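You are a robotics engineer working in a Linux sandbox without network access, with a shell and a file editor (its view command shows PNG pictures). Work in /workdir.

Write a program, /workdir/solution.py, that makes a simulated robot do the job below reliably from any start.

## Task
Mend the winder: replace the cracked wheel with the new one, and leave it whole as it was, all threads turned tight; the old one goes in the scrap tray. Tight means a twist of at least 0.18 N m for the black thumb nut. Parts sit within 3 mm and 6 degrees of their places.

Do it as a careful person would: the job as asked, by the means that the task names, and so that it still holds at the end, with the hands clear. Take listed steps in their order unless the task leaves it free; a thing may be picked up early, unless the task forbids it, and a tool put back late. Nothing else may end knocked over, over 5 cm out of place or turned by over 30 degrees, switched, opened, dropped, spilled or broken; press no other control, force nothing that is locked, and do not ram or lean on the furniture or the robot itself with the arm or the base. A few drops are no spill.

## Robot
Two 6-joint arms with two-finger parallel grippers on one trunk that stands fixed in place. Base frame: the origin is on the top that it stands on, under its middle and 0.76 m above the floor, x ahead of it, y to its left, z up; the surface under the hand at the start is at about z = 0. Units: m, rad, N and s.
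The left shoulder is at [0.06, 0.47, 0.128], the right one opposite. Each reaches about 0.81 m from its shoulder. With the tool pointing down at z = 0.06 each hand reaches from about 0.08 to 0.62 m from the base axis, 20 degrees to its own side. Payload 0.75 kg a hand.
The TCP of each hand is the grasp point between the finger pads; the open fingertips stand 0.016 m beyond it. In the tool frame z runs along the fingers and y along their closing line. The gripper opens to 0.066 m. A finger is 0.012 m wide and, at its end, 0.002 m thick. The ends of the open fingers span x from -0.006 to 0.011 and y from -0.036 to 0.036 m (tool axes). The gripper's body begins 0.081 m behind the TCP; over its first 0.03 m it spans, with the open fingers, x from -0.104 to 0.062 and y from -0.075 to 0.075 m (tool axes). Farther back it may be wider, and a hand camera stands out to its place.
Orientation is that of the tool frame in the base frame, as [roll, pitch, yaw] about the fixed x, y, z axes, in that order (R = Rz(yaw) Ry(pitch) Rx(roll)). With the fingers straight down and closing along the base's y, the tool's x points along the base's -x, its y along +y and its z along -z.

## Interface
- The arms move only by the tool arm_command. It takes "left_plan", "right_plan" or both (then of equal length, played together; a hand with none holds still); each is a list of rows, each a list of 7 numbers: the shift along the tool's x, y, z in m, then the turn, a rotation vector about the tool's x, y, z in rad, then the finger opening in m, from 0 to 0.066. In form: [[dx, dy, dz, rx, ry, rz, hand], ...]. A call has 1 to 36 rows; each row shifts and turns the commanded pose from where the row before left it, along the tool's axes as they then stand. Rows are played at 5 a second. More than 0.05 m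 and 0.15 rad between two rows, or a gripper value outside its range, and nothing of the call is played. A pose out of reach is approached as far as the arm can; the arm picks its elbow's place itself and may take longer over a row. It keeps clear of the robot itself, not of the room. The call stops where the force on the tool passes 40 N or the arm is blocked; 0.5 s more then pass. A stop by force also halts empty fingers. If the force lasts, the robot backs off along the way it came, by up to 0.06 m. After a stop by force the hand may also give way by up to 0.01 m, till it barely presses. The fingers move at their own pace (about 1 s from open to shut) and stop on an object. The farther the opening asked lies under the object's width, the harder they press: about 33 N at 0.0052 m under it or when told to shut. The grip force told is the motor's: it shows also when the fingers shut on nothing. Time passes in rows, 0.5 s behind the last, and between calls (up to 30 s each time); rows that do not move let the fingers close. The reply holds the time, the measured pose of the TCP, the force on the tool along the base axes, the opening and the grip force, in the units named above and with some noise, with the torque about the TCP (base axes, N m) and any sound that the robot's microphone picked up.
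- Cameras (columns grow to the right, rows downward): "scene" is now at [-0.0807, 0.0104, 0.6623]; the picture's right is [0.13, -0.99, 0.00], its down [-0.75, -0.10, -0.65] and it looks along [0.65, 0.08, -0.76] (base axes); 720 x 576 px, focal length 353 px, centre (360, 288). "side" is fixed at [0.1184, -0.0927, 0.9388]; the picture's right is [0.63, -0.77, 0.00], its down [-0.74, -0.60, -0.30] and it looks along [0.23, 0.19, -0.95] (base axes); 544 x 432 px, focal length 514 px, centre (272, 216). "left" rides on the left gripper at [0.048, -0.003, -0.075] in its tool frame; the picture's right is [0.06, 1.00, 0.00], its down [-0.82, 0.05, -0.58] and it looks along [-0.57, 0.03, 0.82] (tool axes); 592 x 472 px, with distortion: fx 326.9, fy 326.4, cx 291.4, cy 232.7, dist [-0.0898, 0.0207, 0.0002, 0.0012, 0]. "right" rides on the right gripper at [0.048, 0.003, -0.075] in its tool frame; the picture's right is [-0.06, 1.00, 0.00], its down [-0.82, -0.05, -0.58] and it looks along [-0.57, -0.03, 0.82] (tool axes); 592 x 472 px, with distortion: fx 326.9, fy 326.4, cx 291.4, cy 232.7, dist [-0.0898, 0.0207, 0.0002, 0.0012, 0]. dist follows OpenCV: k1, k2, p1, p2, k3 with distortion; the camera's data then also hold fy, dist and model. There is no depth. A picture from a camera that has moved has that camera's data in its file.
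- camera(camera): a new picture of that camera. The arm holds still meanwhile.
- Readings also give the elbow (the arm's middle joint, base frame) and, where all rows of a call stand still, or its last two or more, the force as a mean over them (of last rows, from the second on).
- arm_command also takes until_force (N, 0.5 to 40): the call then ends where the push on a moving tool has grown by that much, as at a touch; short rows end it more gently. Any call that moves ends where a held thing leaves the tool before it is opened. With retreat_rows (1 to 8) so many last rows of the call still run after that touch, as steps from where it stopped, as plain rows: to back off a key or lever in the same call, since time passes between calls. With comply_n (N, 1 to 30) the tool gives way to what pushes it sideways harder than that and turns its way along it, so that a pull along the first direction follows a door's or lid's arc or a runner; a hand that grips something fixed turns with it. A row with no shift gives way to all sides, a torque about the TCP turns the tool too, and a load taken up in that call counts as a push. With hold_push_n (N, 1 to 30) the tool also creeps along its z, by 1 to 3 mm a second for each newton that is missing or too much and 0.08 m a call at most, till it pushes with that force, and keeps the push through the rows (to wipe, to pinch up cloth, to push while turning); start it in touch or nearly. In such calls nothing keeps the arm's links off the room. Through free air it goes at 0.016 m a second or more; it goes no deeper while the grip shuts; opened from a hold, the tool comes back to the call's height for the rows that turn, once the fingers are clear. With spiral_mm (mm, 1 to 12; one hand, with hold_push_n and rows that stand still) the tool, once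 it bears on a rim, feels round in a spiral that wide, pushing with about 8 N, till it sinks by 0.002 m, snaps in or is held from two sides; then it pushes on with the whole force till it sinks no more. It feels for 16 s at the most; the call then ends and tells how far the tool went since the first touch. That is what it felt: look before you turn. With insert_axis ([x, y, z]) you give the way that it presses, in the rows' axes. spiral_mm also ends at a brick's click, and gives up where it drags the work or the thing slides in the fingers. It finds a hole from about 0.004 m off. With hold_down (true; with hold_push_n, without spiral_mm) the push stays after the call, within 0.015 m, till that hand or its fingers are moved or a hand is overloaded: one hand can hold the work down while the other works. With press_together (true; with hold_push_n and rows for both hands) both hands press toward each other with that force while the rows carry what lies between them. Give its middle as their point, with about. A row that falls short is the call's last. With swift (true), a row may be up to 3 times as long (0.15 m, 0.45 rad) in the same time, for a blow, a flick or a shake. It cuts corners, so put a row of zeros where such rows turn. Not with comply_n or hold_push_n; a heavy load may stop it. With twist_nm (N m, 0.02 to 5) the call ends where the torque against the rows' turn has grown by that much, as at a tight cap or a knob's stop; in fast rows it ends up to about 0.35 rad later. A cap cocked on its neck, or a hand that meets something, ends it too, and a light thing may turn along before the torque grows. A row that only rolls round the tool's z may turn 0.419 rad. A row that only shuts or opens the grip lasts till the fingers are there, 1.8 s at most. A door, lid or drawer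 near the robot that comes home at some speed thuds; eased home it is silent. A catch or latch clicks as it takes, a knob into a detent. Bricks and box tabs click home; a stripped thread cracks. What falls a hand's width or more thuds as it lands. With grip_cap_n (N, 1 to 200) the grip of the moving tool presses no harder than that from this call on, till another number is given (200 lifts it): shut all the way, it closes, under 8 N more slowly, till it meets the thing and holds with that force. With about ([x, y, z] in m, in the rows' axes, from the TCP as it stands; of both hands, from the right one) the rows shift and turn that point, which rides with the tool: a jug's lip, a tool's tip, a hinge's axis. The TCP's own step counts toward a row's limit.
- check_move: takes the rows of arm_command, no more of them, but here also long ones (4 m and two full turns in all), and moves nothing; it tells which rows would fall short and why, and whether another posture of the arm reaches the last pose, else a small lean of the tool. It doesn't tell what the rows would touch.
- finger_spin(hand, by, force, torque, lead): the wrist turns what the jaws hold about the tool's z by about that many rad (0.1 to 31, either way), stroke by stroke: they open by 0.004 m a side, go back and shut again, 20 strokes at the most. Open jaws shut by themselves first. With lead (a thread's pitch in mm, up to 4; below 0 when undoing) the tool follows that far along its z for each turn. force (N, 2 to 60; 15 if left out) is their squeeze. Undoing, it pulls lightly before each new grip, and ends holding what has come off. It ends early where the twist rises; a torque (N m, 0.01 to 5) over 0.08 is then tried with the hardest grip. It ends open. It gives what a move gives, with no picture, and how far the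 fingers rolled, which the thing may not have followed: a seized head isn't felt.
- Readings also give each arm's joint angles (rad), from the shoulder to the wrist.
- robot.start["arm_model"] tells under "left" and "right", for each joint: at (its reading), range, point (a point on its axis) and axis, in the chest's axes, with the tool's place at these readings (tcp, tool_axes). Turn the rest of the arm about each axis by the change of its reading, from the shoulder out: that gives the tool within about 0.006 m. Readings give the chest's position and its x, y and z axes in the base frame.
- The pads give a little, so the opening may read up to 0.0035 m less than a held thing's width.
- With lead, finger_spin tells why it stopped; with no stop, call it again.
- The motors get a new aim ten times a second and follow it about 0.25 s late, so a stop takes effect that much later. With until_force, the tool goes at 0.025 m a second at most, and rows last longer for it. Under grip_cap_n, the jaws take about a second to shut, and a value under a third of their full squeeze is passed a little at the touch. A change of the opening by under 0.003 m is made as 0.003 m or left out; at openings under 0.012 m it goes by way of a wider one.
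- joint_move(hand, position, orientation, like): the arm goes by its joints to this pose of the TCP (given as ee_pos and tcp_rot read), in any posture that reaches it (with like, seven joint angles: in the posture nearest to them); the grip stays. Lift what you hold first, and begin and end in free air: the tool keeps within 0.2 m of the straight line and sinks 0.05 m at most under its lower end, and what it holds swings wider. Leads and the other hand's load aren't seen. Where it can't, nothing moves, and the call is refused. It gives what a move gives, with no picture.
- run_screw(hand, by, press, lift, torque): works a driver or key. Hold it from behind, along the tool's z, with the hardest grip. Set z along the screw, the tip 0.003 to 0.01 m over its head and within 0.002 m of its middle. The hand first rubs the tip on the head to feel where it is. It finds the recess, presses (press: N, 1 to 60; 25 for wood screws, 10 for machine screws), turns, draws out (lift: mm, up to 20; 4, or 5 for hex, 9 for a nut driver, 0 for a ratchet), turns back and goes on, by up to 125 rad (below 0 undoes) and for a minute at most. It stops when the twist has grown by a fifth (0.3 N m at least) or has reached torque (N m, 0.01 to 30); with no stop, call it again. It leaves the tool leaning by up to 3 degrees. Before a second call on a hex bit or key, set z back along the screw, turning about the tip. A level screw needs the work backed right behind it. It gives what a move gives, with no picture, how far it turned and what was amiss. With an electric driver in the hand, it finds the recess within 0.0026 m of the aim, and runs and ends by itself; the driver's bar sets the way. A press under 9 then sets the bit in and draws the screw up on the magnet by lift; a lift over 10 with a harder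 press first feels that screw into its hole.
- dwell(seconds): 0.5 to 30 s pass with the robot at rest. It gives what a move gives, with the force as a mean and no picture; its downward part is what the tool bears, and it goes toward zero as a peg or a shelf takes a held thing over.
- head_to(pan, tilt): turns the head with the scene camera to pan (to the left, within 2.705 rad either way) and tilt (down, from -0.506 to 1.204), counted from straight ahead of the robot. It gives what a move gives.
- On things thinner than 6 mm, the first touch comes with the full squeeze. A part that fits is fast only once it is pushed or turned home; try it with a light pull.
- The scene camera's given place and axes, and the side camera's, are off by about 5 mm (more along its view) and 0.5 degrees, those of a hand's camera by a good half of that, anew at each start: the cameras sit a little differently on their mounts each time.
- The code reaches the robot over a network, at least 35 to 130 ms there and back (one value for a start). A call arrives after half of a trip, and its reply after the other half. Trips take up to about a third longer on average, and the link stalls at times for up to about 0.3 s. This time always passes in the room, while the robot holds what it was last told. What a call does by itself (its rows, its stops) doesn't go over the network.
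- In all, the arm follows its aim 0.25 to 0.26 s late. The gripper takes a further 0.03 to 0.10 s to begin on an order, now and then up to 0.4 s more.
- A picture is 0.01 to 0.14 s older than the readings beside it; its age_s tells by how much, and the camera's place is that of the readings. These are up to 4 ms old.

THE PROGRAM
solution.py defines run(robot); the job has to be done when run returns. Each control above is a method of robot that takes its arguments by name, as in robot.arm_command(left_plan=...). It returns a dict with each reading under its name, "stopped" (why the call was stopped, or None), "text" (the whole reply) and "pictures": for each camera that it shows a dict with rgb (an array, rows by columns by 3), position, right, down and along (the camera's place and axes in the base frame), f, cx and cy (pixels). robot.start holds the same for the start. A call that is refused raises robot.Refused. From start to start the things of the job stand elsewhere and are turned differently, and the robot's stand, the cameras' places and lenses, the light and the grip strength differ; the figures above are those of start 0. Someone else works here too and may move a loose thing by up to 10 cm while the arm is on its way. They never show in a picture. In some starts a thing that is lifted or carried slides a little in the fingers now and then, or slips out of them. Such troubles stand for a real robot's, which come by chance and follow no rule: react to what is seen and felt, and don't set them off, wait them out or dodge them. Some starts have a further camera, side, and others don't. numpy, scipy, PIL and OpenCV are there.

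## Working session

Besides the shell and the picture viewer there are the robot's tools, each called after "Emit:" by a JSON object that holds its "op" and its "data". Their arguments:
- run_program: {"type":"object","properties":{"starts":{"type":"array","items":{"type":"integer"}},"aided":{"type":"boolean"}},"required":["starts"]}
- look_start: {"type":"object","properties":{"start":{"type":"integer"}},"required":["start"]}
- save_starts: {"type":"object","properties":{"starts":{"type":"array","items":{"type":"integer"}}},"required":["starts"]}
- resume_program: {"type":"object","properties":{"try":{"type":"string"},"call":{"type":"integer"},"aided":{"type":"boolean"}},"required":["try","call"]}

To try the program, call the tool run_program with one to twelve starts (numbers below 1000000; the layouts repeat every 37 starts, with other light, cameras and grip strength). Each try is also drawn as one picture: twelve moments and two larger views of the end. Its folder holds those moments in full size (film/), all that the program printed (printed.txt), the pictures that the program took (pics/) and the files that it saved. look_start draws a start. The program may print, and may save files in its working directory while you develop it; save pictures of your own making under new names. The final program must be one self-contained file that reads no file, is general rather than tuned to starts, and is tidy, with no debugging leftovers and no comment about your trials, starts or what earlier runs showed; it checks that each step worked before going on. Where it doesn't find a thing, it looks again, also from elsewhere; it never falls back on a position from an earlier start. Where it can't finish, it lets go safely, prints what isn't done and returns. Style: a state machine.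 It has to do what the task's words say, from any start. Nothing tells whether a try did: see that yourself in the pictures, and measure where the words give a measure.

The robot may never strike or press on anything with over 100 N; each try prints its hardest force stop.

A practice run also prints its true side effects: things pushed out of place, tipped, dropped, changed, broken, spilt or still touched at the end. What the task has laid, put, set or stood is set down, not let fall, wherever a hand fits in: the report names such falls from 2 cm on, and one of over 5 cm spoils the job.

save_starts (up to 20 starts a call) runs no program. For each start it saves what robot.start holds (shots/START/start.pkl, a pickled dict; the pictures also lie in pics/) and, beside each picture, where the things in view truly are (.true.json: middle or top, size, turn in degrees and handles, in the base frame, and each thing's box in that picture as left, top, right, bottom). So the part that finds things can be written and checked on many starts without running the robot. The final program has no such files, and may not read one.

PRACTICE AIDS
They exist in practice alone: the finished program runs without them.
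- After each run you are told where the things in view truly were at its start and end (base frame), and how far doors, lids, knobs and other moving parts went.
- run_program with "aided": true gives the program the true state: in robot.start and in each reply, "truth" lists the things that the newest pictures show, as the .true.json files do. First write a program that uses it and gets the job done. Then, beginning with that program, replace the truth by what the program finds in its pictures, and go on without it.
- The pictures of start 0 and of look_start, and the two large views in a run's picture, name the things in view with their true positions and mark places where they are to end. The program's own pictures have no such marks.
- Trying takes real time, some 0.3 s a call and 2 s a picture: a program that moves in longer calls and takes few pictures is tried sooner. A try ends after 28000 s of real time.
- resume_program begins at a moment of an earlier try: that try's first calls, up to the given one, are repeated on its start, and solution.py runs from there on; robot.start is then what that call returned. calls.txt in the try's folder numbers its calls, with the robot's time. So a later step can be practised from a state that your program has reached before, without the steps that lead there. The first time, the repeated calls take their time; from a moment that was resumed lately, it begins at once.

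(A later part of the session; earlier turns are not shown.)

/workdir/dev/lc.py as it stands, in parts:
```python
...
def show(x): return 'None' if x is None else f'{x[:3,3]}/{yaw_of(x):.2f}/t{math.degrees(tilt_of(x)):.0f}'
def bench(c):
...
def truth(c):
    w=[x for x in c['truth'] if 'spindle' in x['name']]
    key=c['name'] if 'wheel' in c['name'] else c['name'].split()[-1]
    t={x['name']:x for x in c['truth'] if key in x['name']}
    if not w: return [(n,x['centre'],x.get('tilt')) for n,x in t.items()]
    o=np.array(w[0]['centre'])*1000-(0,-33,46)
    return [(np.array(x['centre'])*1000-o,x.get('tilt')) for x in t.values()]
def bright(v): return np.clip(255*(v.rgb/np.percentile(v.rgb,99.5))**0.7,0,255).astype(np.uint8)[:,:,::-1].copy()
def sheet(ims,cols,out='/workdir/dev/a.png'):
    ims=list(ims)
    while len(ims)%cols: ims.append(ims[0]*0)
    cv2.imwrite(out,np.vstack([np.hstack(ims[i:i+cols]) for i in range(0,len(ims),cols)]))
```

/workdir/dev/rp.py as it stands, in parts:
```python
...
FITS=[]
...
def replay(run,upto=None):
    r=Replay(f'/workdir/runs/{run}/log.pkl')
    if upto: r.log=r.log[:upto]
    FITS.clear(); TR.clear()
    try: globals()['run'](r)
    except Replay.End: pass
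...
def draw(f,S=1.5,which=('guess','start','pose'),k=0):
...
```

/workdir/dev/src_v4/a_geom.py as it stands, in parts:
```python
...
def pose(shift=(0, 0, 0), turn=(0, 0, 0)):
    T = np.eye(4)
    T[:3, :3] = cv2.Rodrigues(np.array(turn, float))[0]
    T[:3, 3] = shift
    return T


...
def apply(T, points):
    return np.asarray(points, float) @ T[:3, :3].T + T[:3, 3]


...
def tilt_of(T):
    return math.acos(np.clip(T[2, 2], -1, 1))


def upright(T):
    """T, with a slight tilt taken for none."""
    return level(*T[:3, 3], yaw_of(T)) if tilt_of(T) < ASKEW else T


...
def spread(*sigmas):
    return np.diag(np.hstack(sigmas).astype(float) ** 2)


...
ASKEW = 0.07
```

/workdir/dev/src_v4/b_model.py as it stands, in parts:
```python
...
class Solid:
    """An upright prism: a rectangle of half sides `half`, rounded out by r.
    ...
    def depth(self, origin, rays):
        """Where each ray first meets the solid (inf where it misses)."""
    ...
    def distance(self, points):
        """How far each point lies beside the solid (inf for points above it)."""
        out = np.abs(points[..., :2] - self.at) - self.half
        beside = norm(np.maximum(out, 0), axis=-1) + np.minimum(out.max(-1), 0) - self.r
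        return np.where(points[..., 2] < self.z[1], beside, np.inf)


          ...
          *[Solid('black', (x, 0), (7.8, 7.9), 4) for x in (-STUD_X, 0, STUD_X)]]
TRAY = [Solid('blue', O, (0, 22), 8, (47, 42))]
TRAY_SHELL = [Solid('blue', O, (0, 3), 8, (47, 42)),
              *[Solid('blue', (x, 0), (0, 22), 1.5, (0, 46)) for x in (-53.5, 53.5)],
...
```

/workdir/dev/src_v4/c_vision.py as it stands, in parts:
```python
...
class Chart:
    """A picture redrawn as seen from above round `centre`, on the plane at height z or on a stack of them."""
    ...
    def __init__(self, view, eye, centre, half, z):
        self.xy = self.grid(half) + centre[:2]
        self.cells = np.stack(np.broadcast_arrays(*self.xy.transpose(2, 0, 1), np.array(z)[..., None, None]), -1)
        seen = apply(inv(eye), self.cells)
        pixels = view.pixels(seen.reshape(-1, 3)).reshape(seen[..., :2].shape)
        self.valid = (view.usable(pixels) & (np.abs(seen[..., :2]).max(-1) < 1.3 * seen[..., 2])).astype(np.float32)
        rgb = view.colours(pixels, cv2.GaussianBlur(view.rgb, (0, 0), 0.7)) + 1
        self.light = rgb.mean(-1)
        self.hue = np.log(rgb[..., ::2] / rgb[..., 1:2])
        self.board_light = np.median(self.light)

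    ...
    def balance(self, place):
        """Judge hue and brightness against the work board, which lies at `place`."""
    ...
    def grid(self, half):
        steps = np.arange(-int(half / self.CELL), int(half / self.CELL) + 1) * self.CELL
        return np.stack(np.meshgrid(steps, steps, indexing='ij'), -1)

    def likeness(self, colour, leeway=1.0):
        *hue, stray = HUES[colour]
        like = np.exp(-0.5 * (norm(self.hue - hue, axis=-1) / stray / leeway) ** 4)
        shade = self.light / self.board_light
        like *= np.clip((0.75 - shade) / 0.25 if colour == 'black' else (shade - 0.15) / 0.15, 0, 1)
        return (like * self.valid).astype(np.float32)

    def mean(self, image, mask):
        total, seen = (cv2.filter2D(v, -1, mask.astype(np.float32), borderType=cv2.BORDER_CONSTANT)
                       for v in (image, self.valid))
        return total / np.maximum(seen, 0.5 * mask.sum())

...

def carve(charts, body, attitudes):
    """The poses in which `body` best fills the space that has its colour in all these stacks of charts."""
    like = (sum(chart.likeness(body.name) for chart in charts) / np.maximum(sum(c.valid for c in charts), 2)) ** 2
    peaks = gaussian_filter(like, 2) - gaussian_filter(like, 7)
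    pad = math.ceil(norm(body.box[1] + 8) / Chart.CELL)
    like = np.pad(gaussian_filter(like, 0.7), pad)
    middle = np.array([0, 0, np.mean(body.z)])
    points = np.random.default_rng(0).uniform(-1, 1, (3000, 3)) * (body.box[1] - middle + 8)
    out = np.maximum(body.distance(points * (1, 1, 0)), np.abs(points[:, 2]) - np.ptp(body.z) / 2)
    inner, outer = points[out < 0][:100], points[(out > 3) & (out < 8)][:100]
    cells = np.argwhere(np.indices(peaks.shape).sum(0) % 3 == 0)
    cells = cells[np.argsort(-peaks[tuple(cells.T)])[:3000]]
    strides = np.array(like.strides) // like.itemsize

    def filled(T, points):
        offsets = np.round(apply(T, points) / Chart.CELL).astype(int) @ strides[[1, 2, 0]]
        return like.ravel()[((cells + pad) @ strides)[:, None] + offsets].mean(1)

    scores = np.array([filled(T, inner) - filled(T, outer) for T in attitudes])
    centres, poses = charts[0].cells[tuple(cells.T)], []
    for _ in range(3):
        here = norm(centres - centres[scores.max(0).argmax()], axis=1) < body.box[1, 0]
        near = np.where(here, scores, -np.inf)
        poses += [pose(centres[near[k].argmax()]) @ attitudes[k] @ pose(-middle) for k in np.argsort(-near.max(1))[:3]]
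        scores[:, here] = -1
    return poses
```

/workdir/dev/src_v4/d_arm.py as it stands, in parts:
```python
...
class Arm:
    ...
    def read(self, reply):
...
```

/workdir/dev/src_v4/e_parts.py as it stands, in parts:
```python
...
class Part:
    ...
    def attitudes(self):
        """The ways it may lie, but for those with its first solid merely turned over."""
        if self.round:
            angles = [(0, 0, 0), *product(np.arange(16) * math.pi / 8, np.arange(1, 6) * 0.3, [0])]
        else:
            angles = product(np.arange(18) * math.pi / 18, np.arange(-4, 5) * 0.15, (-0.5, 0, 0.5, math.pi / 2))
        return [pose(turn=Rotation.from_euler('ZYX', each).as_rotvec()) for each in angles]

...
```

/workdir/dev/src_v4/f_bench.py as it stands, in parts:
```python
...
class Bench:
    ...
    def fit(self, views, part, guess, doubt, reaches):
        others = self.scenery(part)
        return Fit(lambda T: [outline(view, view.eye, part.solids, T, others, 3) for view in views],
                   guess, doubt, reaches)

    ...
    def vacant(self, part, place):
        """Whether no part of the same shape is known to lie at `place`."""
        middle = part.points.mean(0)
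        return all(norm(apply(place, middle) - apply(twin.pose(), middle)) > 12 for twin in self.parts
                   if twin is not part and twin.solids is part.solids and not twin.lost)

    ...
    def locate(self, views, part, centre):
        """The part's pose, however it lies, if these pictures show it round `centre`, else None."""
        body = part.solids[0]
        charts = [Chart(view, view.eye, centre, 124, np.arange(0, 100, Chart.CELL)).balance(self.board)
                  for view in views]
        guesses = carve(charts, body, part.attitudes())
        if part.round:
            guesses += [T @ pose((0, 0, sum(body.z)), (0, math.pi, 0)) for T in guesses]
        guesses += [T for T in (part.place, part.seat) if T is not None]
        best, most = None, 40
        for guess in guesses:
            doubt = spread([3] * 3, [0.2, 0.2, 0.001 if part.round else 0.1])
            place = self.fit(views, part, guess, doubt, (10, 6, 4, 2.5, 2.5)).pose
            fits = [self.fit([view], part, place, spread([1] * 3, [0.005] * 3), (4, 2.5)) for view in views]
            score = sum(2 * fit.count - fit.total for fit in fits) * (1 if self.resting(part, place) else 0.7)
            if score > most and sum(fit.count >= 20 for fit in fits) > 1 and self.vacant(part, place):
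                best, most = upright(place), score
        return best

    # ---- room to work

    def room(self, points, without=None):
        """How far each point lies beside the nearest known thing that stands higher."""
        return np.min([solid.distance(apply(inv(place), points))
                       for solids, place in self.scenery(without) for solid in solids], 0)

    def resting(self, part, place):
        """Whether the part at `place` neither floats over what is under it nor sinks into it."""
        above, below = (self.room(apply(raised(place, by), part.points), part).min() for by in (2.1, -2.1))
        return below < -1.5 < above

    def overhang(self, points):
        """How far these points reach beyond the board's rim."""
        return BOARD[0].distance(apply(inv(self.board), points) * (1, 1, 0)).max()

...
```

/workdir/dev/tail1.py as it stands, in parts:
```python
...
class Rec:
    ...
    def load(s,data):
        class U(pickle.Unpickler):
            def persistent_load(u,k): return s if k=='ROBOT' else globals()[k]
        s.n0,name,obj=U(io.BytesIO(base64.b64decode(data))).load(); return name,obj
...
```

```bash
cd /workdir; python3 - <<'E'
import re
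p='src/c_vision.py'; s=open(p).read()
i=s.index('def carve(')
s=s[:i]+'''def carve(charts, body, attitudes):
    """Poses in which `body` covers its colour in all these stacks of charts, with little of it round about."""
    likes = [chart.likeness(body.name) for chart in charts]
    shared = (sum(likes) / np.maximum(sum(chart.valid for chart in charts), 2.5)) ** 2
    peaks = gaussian_filter(shared, 2) - gaussian_filter(shared, 7)
    cells = np.argwhere(np.indices(peaks.shape).sum(0) % 3 == 0)
    cells = cells[np.argsort(-peaks[tuple(cells.T)])]
    pad = math.ceil(norm(body.box[1] + 8) / Chart.CELL)
    likes = [np.pad(gaussian_filter(like, 0.7), pad) for like in likes]
    strides = np.array(likes[0].strides) // likes[0].itemsize
    middle = np.array([0, 0, np.mean(body.z)])
    points = np.random.default_rng(0).uniform(-1, 1, (3000, 3)) * (body.box[1] - middle + 8)
    out = np.maximum(body.distance(points * (1, 1, 0)), np.abs(points[:, 2]) - np.ptp(body.z) / 2)
    inner, outer = points[out < 0][:60], points[(out > 2) & (out < 7)][:120]

    def contrast(near, centre, T):
        total = 0
        for chart, like in zip(charts, likes):
            eye = apply(inv(T), chart.eye[:3, 3] - centre)
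            beside = outer[np.isinf(body.depth(eye + middle, outer - eye))]
            for sign, group in ((1, inner), (-1, beside)):
                offsets = np.round(apply(T, group) / Chart.CELL).astype(int) @ strides[[1, 2, 0]]
                total += sign * like.ravel()[((near + pad) @ strides)[:, None] + offsets].mean(1)
        return total

    poses = []
    for _ in range(5):
        centres = charts[0].cells[tuple(cells.T)]
        here = norm((centres - centres[0]) * (1, 1, 0.5), axis=1) < body.box[1, 0]
        scores = np.array([contrast(cells[here][:700], centres[0], T) for T in attitudes])
        poses += [pose(centres[here][scores[k].argmax()]) @ attitudes[k] @ pose(-middle)
                  for k in np.argsort(-scores.max(1))[:3]]
        cells = cells[~here]
    return poses
'''
s=s.replace("        self.xy = self.grid(half) + centre[:2]\n","        self.eye, self.xy = eye, self.grid(half) + centre[:2]\n")
open(p,'w').write(s)
p='src/b_model.py'; s=open(p).read()
s=s.replace("TRAY = [Solid('blue', O, (0, 22), 8, (47, 42))]","TRAY = [Solid('blue', O, (0, 20.5), 8, (47, 42))]").replace("Solid('blue', O, (0, 3), 8, (47, 42))","Solid('blue', O, (0, 4.5), 8, (47, 42))")
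open(p,'w').write(s)
p='src/f_bench.py'; s=open(p).read()
i=s.index('        best, most = None, 40'); j=s.index('    # ---- room to work')
s=s[:i]+'''        best, most = None, 40
        for guess in guesses:
            doubt = spread([3] * 3, [0.2, 0.2, 0.001 if part.round else 0.1])
            place = self.fit(views, part, guess, doubt, (10, 6, 4, 2.5, 2.5)).pose
            fits = [self.fit([view], part, place, spread([1] * 3, [0.005] * 3), (4, 2.5)) for view in views]
            score = sum(fit.count * fit.share ** 2 for fit in fits) * self.support(part, place)
            DBG.append((score, place, guess, [(f.count,f.total) for f in fits], self.support(part, place)))
            if score > most and sum(fit.count >= 20 for fit in fits) > 1 and self.vacant(part, place):
                best, most = upright(place), score
        return best

'''+s[j:]
i=s.index('    def resting('); j=s.index('    def overhang(')
s=s[:i]+'''    def support(self, part, place):
        """Near 1 if the part at `place` rests on what is under it; less as it floats or sinks in."""
        lifts = np.arange(-12, 12, 0.5)
        room = self.room(apply(place, part.points) + np.outer(lifts, (0, 0, 1))[:, None], part).min(1)
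        lift = lifts[np.argmax(room > -1.5)]
        return 0.3 + 0.7 * math.exp(-((lift - 1.5) / 5) ** 2)

'''+s[j:]
open(p,'w').write(s)
E
cd dev; cat > t28.py <<'E'
import sys,time
exec(open('lc.py').read())
DBG=[]
for f in sys.argv[1:]:
  for c in pickle.load(open(f'cases/{f}.pkl','rb')):
    b,vs,p=bench(c); DBG.clear(); t=time.time()
    if p.place is not None and p.place[0,3]>400: p.place=None
    r=b.locate(vs,p,c['centre'])
    mid=lambda T: apply(T,(0,0,p.points[:,2].max()/2))
    print(c['call'],c['name'],c['centre'].round(),f'{time.time()-t:.0f}s','true',*[f'{a}t{b_}' for a,b_ in truth(c)],'' if r is not None else 'NONE')
    D=sorted(DBG,key=lambda d:-d[0]); shown=[]
    for s,T,g,fs,sup in D:
        if any(norm(mid(T)-mid(U))<3 and T[:3,2]@U[:3,2]>.97 for U in shown) or (shown and s<20): continue
        shown.append(T); print(f'      {s:.0f} {mid(T)} t{math.degrees(tilt_of(T)):.0f} sup {sup:.2f}',' '.join(f'{a}/{b_}' for a,b_ in fs),'' if b.vacant(p,T) else 'twin')
        if len(shown)==2: break
E
(python3 t28.py 023_start41 > o1.txt) & python3 t28.py 023_start40 021_start8 > o2.txt; wait; cat o1.txt o2.txt
```

```text
222 far nut [61. 36.] 9s true [89. 32. 22.]t150 
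      68 [89.6 31.9 18.8] t158 sup 0.56 47/49 45/46 33/46 38/55 
      40 [89.7 31.9 16.1] t13 sup 0.30 43/48 41/42 38/46 46/54 
241 far nut [86. 34.] 9s true [89. 32. 22.]t150 
      116 [89.1 32.3 19.8] t149 sup 0.85 49/54 49/49 38/47 38/49 
      110 [89.6 31.8 16.1] t12 sup 0.90 44/52 39/44 41/44 39/49 
273 far nut [ 49. 125.] 9s true [ 50. 122.  16.]t180 
      49 [ 49.5 123.5  13.9] t172 sup 0.85 32/45 40/50 23/42 25/41 
      35 [ 49.4 123.5  10.2] t2 sup 0.56 33/42 39/51 27/42 23/39 
290 far nut [ 50. 124.] 10s true [ 50. 122.  16.]t180 
      54 [ 49.8 123.4  13.2] t175 sup 0.85 37/46 34/43 21/37 26/38 
      33 [ 49.6 123.1   9.8] t5 sup 0.51 37/47 35/44 22/37 27/39 
321 far nut [ 84. 123.] 10s true [ 86. 122.  16.]t180 
      126 [ 85.5 122.5  14.5] t178 sup 0.99 34/51 38/50 50/50 47/51 
      83 [ 85.5 122.5  11. ] t1 sup 0.67 34/52 39/51 50/50 46/51 
353 far nut [ 69. 141.] 9s true [ 72. 130.  16.]t180 NONE
      21 [ 73.3 133.7  20.7] t145 sup 1.00 0/0 0/0 26/44 32/53 
      20 [ 66.4 216.9  24.8] t84 sup 0.94 0/0 34/65 29/52 20/48 
395 far nut [ 84. 120.] 10s true [ 83. 121.  16.]t180 
      114 [ 83.8 121.1  13.8] t179 sup 0.94 38/43 50/51 38/51 39/51 
      83 [ 83.7 121.2  10.7] t0 sup 0.67 45/49 50/51 37/51 36/51 
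438 far nut [ 57. 132.] 9s true [ 56. 122.  16.]t180 
      48 [ 57.1 123.   13.9] t167 sup 0.73 27/58 31/51 37/44 38/50 
      37 [ 56.3 122.8  13.2] t39 sup 0.51 34/58 32/52 39/48 40/53 
480 new wheel [ -9. -40.] 10s true [-100.  -81.   22.]t0 
      333 [-101.2  -79.9   22.4] t3 sup 0.94 146/146 0/0 140/143 83/88 
      61 [-101.5  -80.1    8.6] t179 sup 0.30 86/86 0/0 83/83 46/54 
488 new wheel [-100.  -80.] 11s true [-100.  -81.   22.]t0 NONE
      9 [-105.7  -77.3   20.3] t91 sup 0.97 32/70 10/74 16/78 22/85 
496 new wheel [  26. -192.] 8s true [-100.  -81.   22.]t0 NONE
      8 [-95.  -81.1  26.3] t60 sup 0.67 0/0 0/0 0/0 27/41 
511 new wheel [ 26. 188.] 9s true [-100.  -81.   22.]t0 NONE
      3 [ -2.1 120.   84.2] t149 sup 0.30 0/0 54/133 23/85 11/45 
556 bridge [-73.  25.] 18s true [-74.  24.  13.]t0 
      386 [-72.8  25.5  15.8] t14 sup 0.94 170/193 158/181 156/179 108/177 
      273 [-73.   25.9  18.2] t31 sup 1.00 140/189 136/179 120/180 128/180 
607 near nut [-68.  77.] 8s true [ 56. 122.  16.]t180 
      108 [-69.8  88.3  21.5] t67 sup 0.99 41/47 41/48 38/51 39/47 
      35 [-70.2  90.8  23.7] t120 sup 0.97 25/49 32/50 30/53 24/47 
622 near nut [-72. -72.] 8s true [ 56. 122.  16.]t180 NONE
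      18 [-68.2 -72.2  15.1] t12 sup 0.97 21/48 28/50 19/43 15/42 
630 near nut [26. -2.] 7s true [ 56. 122.  16.]t180 NONE
      22 [ 57.3 114.6  22.8] t12 sup 0.85 41/52 6/31 0/0 0/0 
638 near nut [  26. -192.] 8s true [ 56. 122.  16.]t180 NONE
      7 [-63.2 -89.1  28.1] t38 sup 0.61 0/0 0/0 13/17 15/27 
647 near nut [ 26. 188.] 8s true [ 56. 122.  16.]t180 NONE
      10 [ 59.7 128.2  18.3] t120 sup 0.30 18/22 9/16 11/25 30/40 
205 cracked wheel [  2. 199.] 11s true [  2. 194.  26.]t0 
      228 [  2.4 193.5  24.9] t0 sup 0.73 127/134 18/126 115/129 122/130 
213 cracked wheel [26. -2.] 11s true [  2. 194.  26.]t0 
      82 [  2.9 194.8  24.4] t4 sup 0.90 34/34 0/0 0/0 68/74 
228 cracked wheel [  26. -192.] 11s true [  2. 194.  26.]t0 NONE
      32 [  2.6 199.3  23.3] t3 sup 0.97 0/0 0/0 38/41 0/0 
254 cracked wheel [500. 500.] 7s true [  2. 194.  26.]t0 NONE
      3 [390.2 424.1   4.1] t28 sup 0.30 0/0 19/28 0/0 0/0 
262 cracked wheel [26. -2.] 11s true [  2. 194.  26.]t0 NONE
      4 [-5.1 99.  48.2] t88 sup 0.30 10/41 0/0 29/66 21/33 
277 cracked wheel [  26. -192.] 11s true [  2. 194.  26.]t0 NONE
      6 [  -5.4 -195.3    0.1] t118 sup 0.30 17/27 13/28 18/25 8/20 
286 cracked wheel [ 26. 188.] 12s true [  2. 194.  26.]t0 
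      45 [  2.8 190.6  11.3] t152 sup 0.30 35/73 59/85 82/82 54/72 
      36 [  1.4 198.7   9.7] t146 sup 0.30 68/72 54/83 47/76 44/70 
312 cracked wheel [500. 500.] 7s true [  2. 194.  26.]t0 NONE
      2 [374.2 425.3  -4.1] t147 sup 0.30 0/0 12/15 0/0 0/0 
320 cracked wheel [26. -2.] 9s true [  2. 194.  26.]t0 NONE
      4 [-7.1 97.2 48.4] t79 sup 0.30 12/33 0/0 20/67 27/42 
335 cracked wheel [  26. -192.] 10s true [  2. 194.  26.]t0 NONE
      7 [ -14.3 -173.8   44.8] t43 sup 0.61 52/142 33/130 18/94 20/86 
362 new wheel [  62. -172.] 11s true [  63. -172.   22.]t0 
      471 [  61.8 -171.6   20.5] t0 sup 1.00 118/122 119/122 124/124 123/123 
      69 [  59.8 -172.2    7.2] t163 sup 0.30 73/73 65/72 55/72 73/73 
182 bridge [-88.  30.] 19s true 
      368 [-86.9  32.2  14.1] t6 sup 0.97 160/178 144/175 145/182 120/171 
      260 [-86.8  32.4  17.3] t14 sup 0.73 141/181 154/176 133/184 135/172 
```

```bash
cd /workdir; python3 - <<'E'
p='src/c_vision.py'; s=open(p).read()
s=s.replace('''def carve(charts, body, attitudes):
    """Poses in which `body` covers its colour in all these stacks of charts, with little of it round about."""
''','''def carve(charts, solids, attitudes):
    """Poses in which the first solid covers its colour in all these stacks of charts, with little round about."""
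    body, cap = solids[0], solids[:2][-1]
''')
s=s.replace('''            beside = outer[np.isinf(body.depth(eye + middle, outer - eye))]
            for sign, group in ((1, inner), (-1, beside)):
                offsets = np.round(apply(T, group) / Chart.CELL).astype(int) @ strides[[1, 2, 0]]
                total += sign * like.ravel()[((near + pad) @ strides)[:, None] + offsets].mean(1)
''','''            for sign, group, cover in ((1, inner, cap), (-1, outer, body)):
                if cover is not body or sign < 0:
                    group = group[np.isinf(cover.depth(eye + middle, group - eye))]
                offsets = np.round(apply(T, group) / Chart.CELL).astype(int) @ strides[[1, 2, 0]]
                total += sign * like.ravel()[((near + pad) @ strides)[:, None] + offsets].sum(1) / max(len(group), 1)
''')
s=s.replace('''        poses += [pose(centres[here][scores[k].argmax()]) @ attitudes[k] @ pose(-middle)
                  for k in np.argsort(-scores.max(1))[:3]]
''','''        order = np.argsort(-scores.max(1))
        poses += [pose(centres[here][scores[k].argmax()]) @ attitudes[k] @ pose(-middle)
                  for k in {*order[:3], next(k for k in order if tilt_of(attitudes[k]) < ASKEW)}]
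''')
open(p,'w').write(s)
p='src/f_bench.py'; s=open(p).read()
s=s.replace("carve(charts, body, part.attitudes())","carve(charts, part.solids, part.attitudes())")
open(p,'w').write(s)
E
cd dev; sed -i 's/for c in pickle.load(open(f.cases.{f}.pkl.,.rb.)):/&\n    if c["centre"][0]>400: continue/' t28.py
(python3 t28.py 023_start41 > o1.txt) & python3 t28.py 023_start40 021_start8 > o2.txt; wait; cat o1.txt o2.txt | cut -c1-110 | awk '/^[0-9]/{n=0} {if(n++<2)printf "%s%s", (n==1?"\n":" | "), $0}' | tr -s ' '
```

```text
222 far nut [61. 36.] 11s true [89. 32. 22.]t150 | 68 [89.6 31.9 18.8] t158 sup 0.56 47/49 45/46 33/46 38/55 
241 far nut [86. 34.] 11s true [89. 32. 22.]t150 | 116 [89.1 32.3 19.8] t149 sup 0.85 49/54 49/49 38/47 38/49 
273 far nut [ 49. 125.] 10s true [ 50. 122. 16.]t180 | 49 [ 49.5 123.5 13.9] t172 sup 0.85 32/45 40/50 23/42 25/41 
290 far nut [ 50. 124.] 10s true [ 50. 122. 16.]t180 | 54 [ 49.8 123.4 13.2] t175 sup 0.85 37/46 34/43 21/37 26/38 
321 far nut [ 84. 123.] 11s true [ 86. 122. 16.]t180 | 126 [ 85.5 122.5 14.5] t178 sup 0.99 34/51 38/50 50/50 47/51 
353 far nut [ 69. 141.] 10s true [ 72. 130. 16.]t180 NONE | 21 [ 73.3 133.7 20.7] t145 sup 1.00 0/0 0/0 26/44 32/53 
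395 far nut [ 84. 120.] 11s true [ 83. 121. 16.]t180 | 122 [ 83.8 121.2 13.9] t179 sup 0.97 44/49 50/51 38/51 38/51 
438 far nut [ 57. 132.] 9s true [ 56. 122. 16.]t180 | 79 [ 56.9 122.8 14.1] t174 sup 0.90 34/49 27/44 47/51 39/53 
480 new wheel [ -9. -40.] 13s true [-100. -81. 22.]t0 | 333 [-101.2 -79.9 22.4] t3 sup 0.94 146/146 0/0 140/143 83/88 
488 new wheel [-100. -80.] 15s true [-100. -81. 22.]t0 | 90 [-100.5 -80.4 9.3] t176 sup 0.30 72/72 74/74 76/76 76/76 
496 new wheel [ 26. -192.] 10s true [-100. -81. 22.]t0 NONE | 14 [-87.5 -86. 21.4] t175 sup 0.99 0/0 0/0 0/0 30/44 
511 new wheel [ 26. 188.] 12s true [-100. -81. 22.]t0 NONE | 4 [11.6 88. 68. ] t17 sup 0.97 0/0 41/148 11/75 8/24 
556 bridge [-73. 25.] 20s true [-74. 24. 13.]t0 | 386 [-72.8 25.5 15.8] t14 sup 0.94 170/193 158/181 156/179 108/177 
607 near nut [-68. 77.] 11s true [ 56. 122. 16.]t180 | 108 [-69.8 88.3 21.5] t67 sup 0.99 41/47 41/48 38/51 39/47 
622 near nut [-72. -72.] 10s true [ 56. 122. 16.]t180 NONE | 18 [-68.2 -72.2 15.1] t12 sup 0.97 21/48 28/50 19/43 15/42 
630 near nut [26. -2.] 9s true [ 56. 122. 16.]t180 NONE | 22 [ 57.3 114.6 22.8] t12 sup 0.85 41/52 6/31 0/0 0/0 
638 near nut [ 26. -192.] 9s true [ 56. 122. 16.]t180 NONE | 6 [ 66.1 -96.9 26.7] t6 sup 0.79 0/0 0/0 11/40 30/63 
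647 near nut [ 26. 188.] 9s true [ 56. 122. 16.]t180 NONE | 8 [ 53.4 135.8 31.3] t16 sup 0.47 16/40 15/30 26/45 15/41 
205 cracked wheel [ 2. 199.] 13s true [ 2. 194. 26.]t0 | 228 [ 2.4 193.5 24.9] t0 sup 0.73 127/134 18/126 115/129 122/130 
213 cracked wheel [26. -2.] 12s true [ 2. 194. 26.]t0 | 82 [ 2.9 194.8 24.4] t4 sup 0.90 34/34 0/0 0/0 68/74 
228 cracked wheel [ 26. -192.] 13s true [ 2. 194. 26.]t0 NONE | 32 [ 2.6 199.3 23.3] t3 sup 0.97 0/0 0/0 38/41 0/0 
262 cracked wheel [26. -2.] 12s true [ 2. 194. 26.]t0 NONE | 8 [ 1.4 63.9 71.3] t80 sup 0.61 18/79 8/84 49/112 23/63 
277 cracked wheel [ 26. -192.] 14s true [ 2. 194. 26.]t0 NONE | 22 [ -15.3 -189.1 2.7] t162 sup 0.30 26/31 26/28 26/31 20/23 
286 cracked wheel [ 26. 188.] 13s true [ 2. 194. 26.]t0 | 98 [ 4. 193.5 12.7] t172 sup 0.32 78/78 87/87 83/83 68/73 
320 cracked wheel [26. -2.] 11s true [ 2. 194. 26.]t0 NONE | 5 [-3.2 70.1 56.2] t113 sup 0.30 14/48 30/49 28/91 19/65 
335 cracked wheel [ 26. -192.] 13s true [ 2. 194. 26.]t0 NONE | 23 [ -14.3 -185.9 1.7] t165 sup 0.30 31/32 24/26 20/21 17/22 
362 new wheel [ 62. -172.] 15s true [ 63. -172. 22.]t0 | 471 [ 61.8 -171.6 20.4] t1 sup 1.00 118/122 119/122 124/124 123/123 
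182 bridge [-88. 30.] 20s true | 516 [-87.1 32.2 13.1] t0 sup 0.97 155/178 170/174 156/181 158/171 
```

```bash
cd /workdir; python3 - <<'E'
p='src/f_bench.py'; s=open(p).read()
i=s.index('        body = part.solids[0]\n        charts = '); j=s.index('    # ---- room to work')
s=s[:i]+'''        charts = [Chart(view, view.eye, centre, 124, np.arange(0, 100, Chart.CELL)).balance(self.board)
                  for view in views]
        flip = pose((0, 0, sum(part.solids[0].z)), (0, math.pi, 0))
        doubt = spread([3] * 3, [0.2, 0.2, 0.001 if part.round else 0.1])
        best, most = None, 40
        for place in carve(charts, part.solids, part.attitudes()) + [T for T in (part.place, part.seat) if T is not None]:
            for turn in (flip, flip) if part.round else (np.eye(4),):
                guess = place @ turn
                place = self.fit(views, part, place @ turn, doubt, (10, 6, 4, 2.5, 2.5)).pose
                fits = [self.fit([view], part, place, spread([1] * 3, [0.005] * 3), (4, 2.5)) for view in views]
                score = sum(fit.count * fit.share ** 2 for fit in fits) * self.support(part, place)
                DBG.append((score, place, guess, [(f.count,f.total) for f in fits], self.support(part, place)))
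                if score > most and sum(fit.count >= 20 for fit in fits) > 1 and self.vacant(part, place):
                    best, most = upright(place), score
        return best

'''+s[j:]
open(p,'w').write(s)
E
cd dev; cat > t29.py <<'E'
import sys,time
exec(open('lc.py').read())
DBG=[]
C={c['call']:c for c in pickle.load(open(f'cases/023_start41.pkl','rb'))}
for k in (488,556,353):
    c=C[k]; b,vs,p=bench(c); DBG.clear(); r=b.locate(vs,p,c['centre']); print(k,truth(c))
    t=truth(c)[-1][0]
    for s,T,g,fs,sup in DBG:
        if norm(T[:2,3]-t[:2])<20: print(f'   {s:.0f}',show(g),'->',show(T),f'{sup:.2f}',' '.join(f'{a}/{b_}' for a,b_ in fs))
sheet([cv2.resize(bright(v),None,fx=.8,fy=.8,interpolation=cv2.INTER_AREA) for v in vs],4)
E
python3 t29.py
```

```text
488 [(array([-100.,  -81.,   22.]), 0)]
   39 [-100.   -84.9   16. ]/1.57/t111 -> [-100.9  -77.7   19.1]/1.67/t150 0.30 50/69 31/68 50/73 75/75
   397 [-99.6 -83.1   9.6]/1.67/t30 -> [-100.6  -80.    10.7]/1.64/t1 0.85 118/121 120/124 127/127 124/127
   4 [-98.  -86.5  20.4]/1.57/t94 -> [-97.3 -82.   14.8]/1.63/t106 0.30 31/62 15/73 17/74 22/65
   39 [-96.7 -92.5  11.7]/1.63/t74 -> [-100.   -83.1   11.3]/1.65/t33 0.51 64/109 43/108 50/114 85/128
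   6 [-102.   -85.3   14. ]/1.18/t111 -> [-100.4  -79.7   12.4]/1.23/t128 0.30 20/46 23/59 23/65 28/49
   137 [-103.2  -87.9    5.6]/1.23/t52 -> [-100.8  -81.2   11.3]/1.22/t15 0.97 81/121 77/120 82/129 86/127
   90 [-106.   -88.    29.5]/-0.00/t180 -> [-100.5  -79.5   21.8]/0.00/t176 0.30 72/72 74/74 76/76 76/76
   397 [-100.5  -80.3   10.9]/0.00/t4 -> [-100.6  -80.    10.7]/-0.00/t1 0.85 118/121 120/124 127/127 124/127
   8 [-106.9  -78.1   12.4]/-0.39/t94 -> [-100.3  -79.9   11. ]/-0.37/t127 0.30 25/42 29/44 22/58 17/56
   48 [-108.6  -76.9    4.5]/-0.37/t53 -> [-102.8  -78.7   11.5]/-0.43/t29 0.56 77/123 78/125 62/115 45/113
   89 [-96.  -72.   39.5]/-0.00/t180 -> [-100.4  -79.2   22.2]/0.00/t173 0.30 72/72 73/73 76/76 76/76
   397 [-100.5  -80.6   11.3]/0.00/t7 -> [-100.6  -80.    10.7]/-0.00/t1 0.85 118/121 120/124 127/127 124/127
   1 [-105.9  -75.1   20.4]/-1.18/t94 -> [-107.1  -76.9   15.4]/-1.33/t97 0.35 14/71 9/61 19/79 14/90
   3 [-109.7  -66.3   14. ]/-1.33/t83 -> [-110.8  -65.8   11.6]/-1.32/t83 0.33 31/62 12/76 18/70 13/86
   8 [-107.3  -78.     8. ]/-0.39/t111 -> [-100.2  -79.8    9.9]/-0.43/t129 0.30 20/39 30/44 23/56 18/51
   78 [-107.9  -76.     3. ]/-0.43/t51 -> [-102.2  -78.8   11. ]/-0.46/t22 0.73 77/121 81/124 66/121 66/116
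   2 [-93.1 -79.9  18.4]/2.75/t94 -> [-96.6 -77.7  13.2]/2.75/t105 0.30 16/69 16/66 20/59 23/58
   9 [-86.7 -81.7  10.3]/2.75/t75 -> [-94.6 -83.    6.5]/2.68/t46 0.37 26/86 29/90 49/110 48/112
   0 [-96.  -76.   55.5]/-0.00/t180 -> [-96.6 -78.2  53.3]/-0.00/t177 0.30 19/84 11/85 11/86 9/87
   3 [-97.2 -77.9  42.3]/-0.00/t3 -> [-100.6  -79.8   30.4]/0.02/t16 0.30 48/131 22/136 25/129 34/138
   2 [-93.5 -78.   20.4]/3.14/t94 -> [-97.4 -77.   15.3]/3.03/t101 0.30 13/83 17/81 22/71 26/71
   49 [-86.7 -78.3  13.1]/3.03/t79 -> [-96.4 -79.6  10.3]/-3.14/t38 0.99 33/97 43/108 64/121 65/116
   9 [-92.7 -80.    8. ]/2.75/t111 -> [-100.9  -79.6   11.7]/2.73/t130 0.30 21/55 26/61 28/55 33/51
   90 [-93.2 -83.1   4.6]/2.73/t50 -> [-98.6 -80.4  10.7]/2.78/t19 0.73 65/110 66/115 86/127 86/127
   1 [-113.3  -84.     8. ]/-0.39/t111 -> [-109.1  -82.8    6.6]/-0.38/t96 0.30 16/52 11/56 15/70 19/84
   2 [-119.3  -78.7    5.4]/-0.38/t84 -> [-118.3  -77.8    4.4]/-0.39/t82 0.30 18/48 9/53 22/67 21/80
556 [(array([-74.,  24.,  13.]), 0)]
   259 [-76.8  32.6  12.6]/1.49/t30 -> [-74.4  24.9  12.9]/1.66/t24 0.97 143/190 131/178 126/179 119/180
   386 [-73.   32.1  12.7]/1.73/t33 -> [-71.9  25.6  12. ]/1.65/t14 0.94 170/193 158/181 156/179 108/177
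   0 [-74.9  33.1   0.1]/1.57/t0 -> [-74.9  33.1   0.1]/1.57/t0 0.37 0/0 0/0 0/0 0/0
   273 [-76.8  32.1  18.7]/1.41/t33 -> [-75.   25.6  14.8]/1.62/t31 1.00 140/189 136/179 120/180 128/180
   10 [-72.9  25.1  87. ]/-1.49/t0 -> [-71.9  25.   87. ]/-1.54/t8 0.30 45/282 48/245 126/255 30/241
353 [(array([ 72., 130.,  16.]), 180)]
   18 [ 77.3 133.6  12.8]/2.37/t38 -> [ 77.4 130.4  13.1]/2.35/t31 0.94 0/0 0/0 26/44 29/50
   20 [ 71.  137.1  28.9]/2.35/t149 -> [ 71.2 136.6  26.9]/2.32/t149 0.99 0/0 0/0 26/44 30/49
```

View /workdir/dev/a.png

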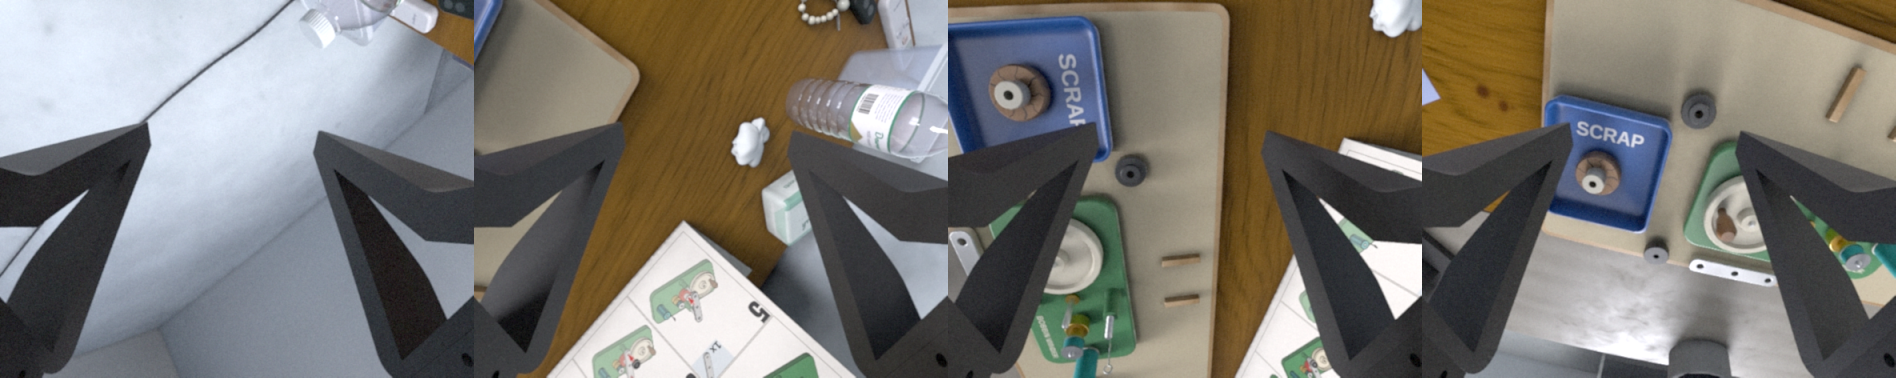

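```bash
cd /workdir; awk '$1>=333 && $1<=353' runs/023_start41/trace.txt | cut -c1-200; python3 - <<'E'
import pickle,numpy as np
s,log,cp=pickle.load(open('runs/023_start41/log.pkl','rb'))
print(s['arm_model']['left']['range'])
for i in range(333,352):
    n,k,r=log[i]
    if n=='arm_command': print(i+1,len(k['left_plan']),r['left_joint angles'],np.round(r['left_tcp_rot'],2),r['left_ee_pos'])
print(log[336][2]['text'][-600:])
E
```

```text
 333   705  close: tip [ 81.4 123.1  11.6] yaw -3.13 tilt 1.0 gap 25.1 roll 2.31 M -0.02
 333   705  carry_off left far nut
 335   710   look 0.99/66 1.00/67 0.56/62 0.66/78 0.67/79 0.67/79 0.68/47 jump [-3.1 -0.4  0.5] tip [ 78.5 122.8  89.9] yaw -3.13 tilt 0.9 gap 25.1 held [  1.7   0.  -14.7] [-179.9   -0.     0.5]
 335   710  lay_down far nut
 335   710   free_places: 17 [ 88. 118.   9.]/-0.00
 335   710   best_reach: left 8160 options, least 11.48 -> 12.35 [ 86.4 119.6  34.9]/-0.79/t131 35.98 [ 88. 118.  28.]/2.36/t132
 336   729   set_down far nut [ 88. 118.  28.]/2.36/t132
 337   731    !! arm_command None ["left hand out of reach, approached as far as the arm can: row 5 (row 5: the arm can't take that pose from this posture; short by 0.008 m and 0.0 rad)"]
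 339   733    look 1.00/33 1.00/34 0.62/86 0.49/76 0.54/68 0.59/72 0.56/67 jump [ 0.5 -1.5  1.2] tip [ 64.1 122.4  23.3] yaw -0.82 tilt 37.9 gap 24.9 held [  1.8  -0.  -14.7] [-179.9   -0.     0.5]
 340   735    sink: to 28.0 at [ 68.9 141.1  27.4]
 340   735    let_go far nut
 344   743 hunt far nut
 344   743  candidates: far nut ['[ 48. 122.   9.]/2.37', '[-70.  16.   9.]/2.37']
 346   748  look 0.00/0 jump [0. 0. 0.] tip [254.2 256.5 277.5] yaw 0.78 tilt 81.2 gap 65.9
 349   757  look 0.00/0 jump [0. 0. 0.] tip [146.5 227.2 147.7] yaw -0.97 tilt 32.3 gap 65.9
 351   762  look 0.94/148 jump [1.3 0.1 0.2] tip [101.3 181.8 127.9] yaw -1.64 tilt 13.6 gap 65.9
 353   766  look 0.81/81 jump [ 0.3  0.2 -0.2] tip [ 80.4 159.8 122.7] yaw -2.96 tilt 5.8 gap 65.9
 353   766  locate: far nut round [ 68.9 141.1] -> [ 71.5 131.7   3.2]/-0.79/t7 :: 62 [ 71.5 131.7   3.2]/-0.79/t7 0/0,0/0,36/41,36/41 | 55 [ 72.2 130.9  21. ]/0.00/t179 0/0,0/0,35/43,38/48 | 51 [ 72.
 353   766 TRUTH far nut found middle [ 72.1 131.   10.2] true [(array([-83., 125.,  16.]), 0), (array([ 72., 130.,  16.]), 180)]
 353   766 retrieve far nut
 353   766  best_reach: left 486 options, least 0.45 -> 2.51 [ 72.9 130.1  27.6]/-0.79/t172 35.77 25.74
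 353   766  best_reach: right 486 options, least 0.45 -> inf
 353   766  approach left far nut False
[[-3.05433, 3.05433], [-1.81514, 1.22173], [0.0, 0.0], [0.03491, 3.10669], [-3.05433, 3.05433], [-1.8326, 2.19911], [-3.05433, 3.05433]]
334 20 [0.801, 0.456, 0.0, 1.337, -0.009, 1.34, -2.3] [ 3.14 -0.01  0.04] [0.3949, 0.1266, 0.1054]
336 30 [0.798, 0.108, 0.0, 2.073, -0.14, 0.11, 0.169] [-3.12  0.85  2.39] [0.4026, 0.1233, 0.1158]
337 11 [0.796, 0.18, 0.0, 2.117, -0.276, 0.017, 0.311] [-3.11  0.83  2.4 ] [0.399, 0.1249, 0.0784]
338 8 [0.792, 0.234, 0.0, 2.131, 0.503, 0.141, -0.464] [-3.05  0.65  2.39] [0.3721, 0.1337, 0.0336]
340 6 [0.812, 0.234, 0.0, 2.138, -0.478, 0.126, 0.515] [3.12 0.66 2.38] [0.3839, 0.1457, 0.0327]
341 2 [0.81, 0.234, 0.0, 2.143, -0.307, 0.093, 0.333] [3.14 0.68 2.37] [0.3813, 0.1411, 0.0333]
342 3 [0.81, 0.234, 0.0, 2.145, -0.326, 0.093, 0.351] [3.14 0.68 2.37] [0.3815, 0.1413, 0.0334]
343 9 [0.81, 0.141, 0.0, 2.122, -0.92, 0.11, 0.937] [3.08 0.81 2.36] [0.401, 0.1371, 0.0882]
344 8 [0.81, 0.105, 0.0, 2.094, -0.967, 0.094, 0.977] [3.08 0.89 2.36] [0.4077, 0.1275, 0.1185]
345 23 [0.785, 0.452, 0.0, 1.326, -1.45, 1.405, 2.527] [-1.78  0.79 -1.08] [0.5559, 0.2511, 0.28]
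347 36 [0.784, 0.403, 0.0, 1.34, -0.562, 1.497, -0.03] [ 2.59 -0.13  2.29] [0.4561, 0.2251, 0.1609]
348 3 [0.785, 0.403, 0.0, 1.339, -0.564, 1.499, -0.037] [ 2.59 -0.13  2.29] [0.4559, 0.2245, 0.1612]
350 18 [0.787, 0.377, 0.0, 1.354, -0.239, 1.463, -0.782] [ 3.01 -0.2   1.56] [0.4126, 0.1828, 0.143]
352 17 [0.789, 0.372, 0.0, 1.363, -0.101, 1.443, -2.128] [-3.06 -0.06  0.21] [0.3932, 0.1623, 0.1385]
 arm can: row 5 (row 5: the arm can't take that pose from this posture; short by 0.008 m and 0.0 rad)
right_ee_pos: [0.2196, -0.36, 0.2214]
right_tcp_rot: [3.136, 0.002, -3.14]
right_contact_force: [-0.3, 0.2, -0.3]
right_ft_torque: [0.02, 0.0, 0.0]
right_finger_gap: 0.0659
right_finger_force: 0.1
right_joint angles: [0.6, -0.553, 0.0, 2.101, 0.003, 1.59, 0.599]
right_elbow: [-0.0281, -0.5301, 0.415]
left joints allow a turn about the tool's z of: [5.411, -3.665]
chest position: [-0.0001, 0.0, 0.128]
chest axes: [[1.0, 0.0, 0.0], [0.0, 1.0, 0.0], [0.0, 0.0, 1.0]]
head pan, tilt: [0.166, 1.005]
```

```bash
cd /workdir; awk '$1>=218 && $1<=224' runs/023_start41/trace.txt | cut -c1-170; cd dev; cat > t30.py <<'E'
exec(open('/workdir/runs/023_start41/solution.py').read())
src=open('rp.py').read(); exec(src[src.index('FITS=[]'):])
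replay('023_start41',224)
fs=[f for f in FITS if f.call==224]
sheet([draw(f,1.3) for f in (fs[0],fs[1])],2)
E
python3 t30.py
```

```text
 218   425  look 0.98/244 jump [-0.  -0.2  0.5] tip [ 57.7  37.8 118.4] yaw -0.27 tilt 0.6 gap 65.9
 220   429  look 0.99/308 jump [ 0.2  0.  -0.1] tip [ 59.4  38.3 124.3] yaw -1.67 tilt 0.1 gap 65.9
 222   433  look 0.95/242 jump [0.  0.  0.3] tip [ 58.   39.2 123. ] yaw -3.07 tilt 0.4 gap 65.9
 222   433  locate: far nut round [60.6 35.9] -> [86.3 34.  25.9]/2.40/t150 :: 166 [86.3 34.  25.9]/2.40/t150 51/51,47/47,39/49,47/55 | 163 [93.7 29.6 10.4]/2.40/t29 50/5
 222   433 TRUTH far nut found middle [89.3 32.2 19.7] true [(array([-82., 125.,  16.]), 0), (array([89., 32., 22.]), 150)]
 222   433 ===== tidy
 222   433 retrieve far nut
 222   433  best_reach: left 468 options, least 6.67 -> 10.43 [87.7 33.3 29.8]/2.63/t179 36.50 25.74
 222   433  best_reach: right 468 options, least 6.67 -> inf
 222   433  approach left far nut False
 224   444   look failed 0.54/113 0.57/124 0.57/124 0.56/123 0.42/103
 224   444   TROUBLE in approach the winder is not where it was
 224   444 ===== recover
 224   444 ===== survey
 224   444 rest left
Setback in fit_wheel: dropped far nut.
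Setback in tidy: the winder is not where it was.
```

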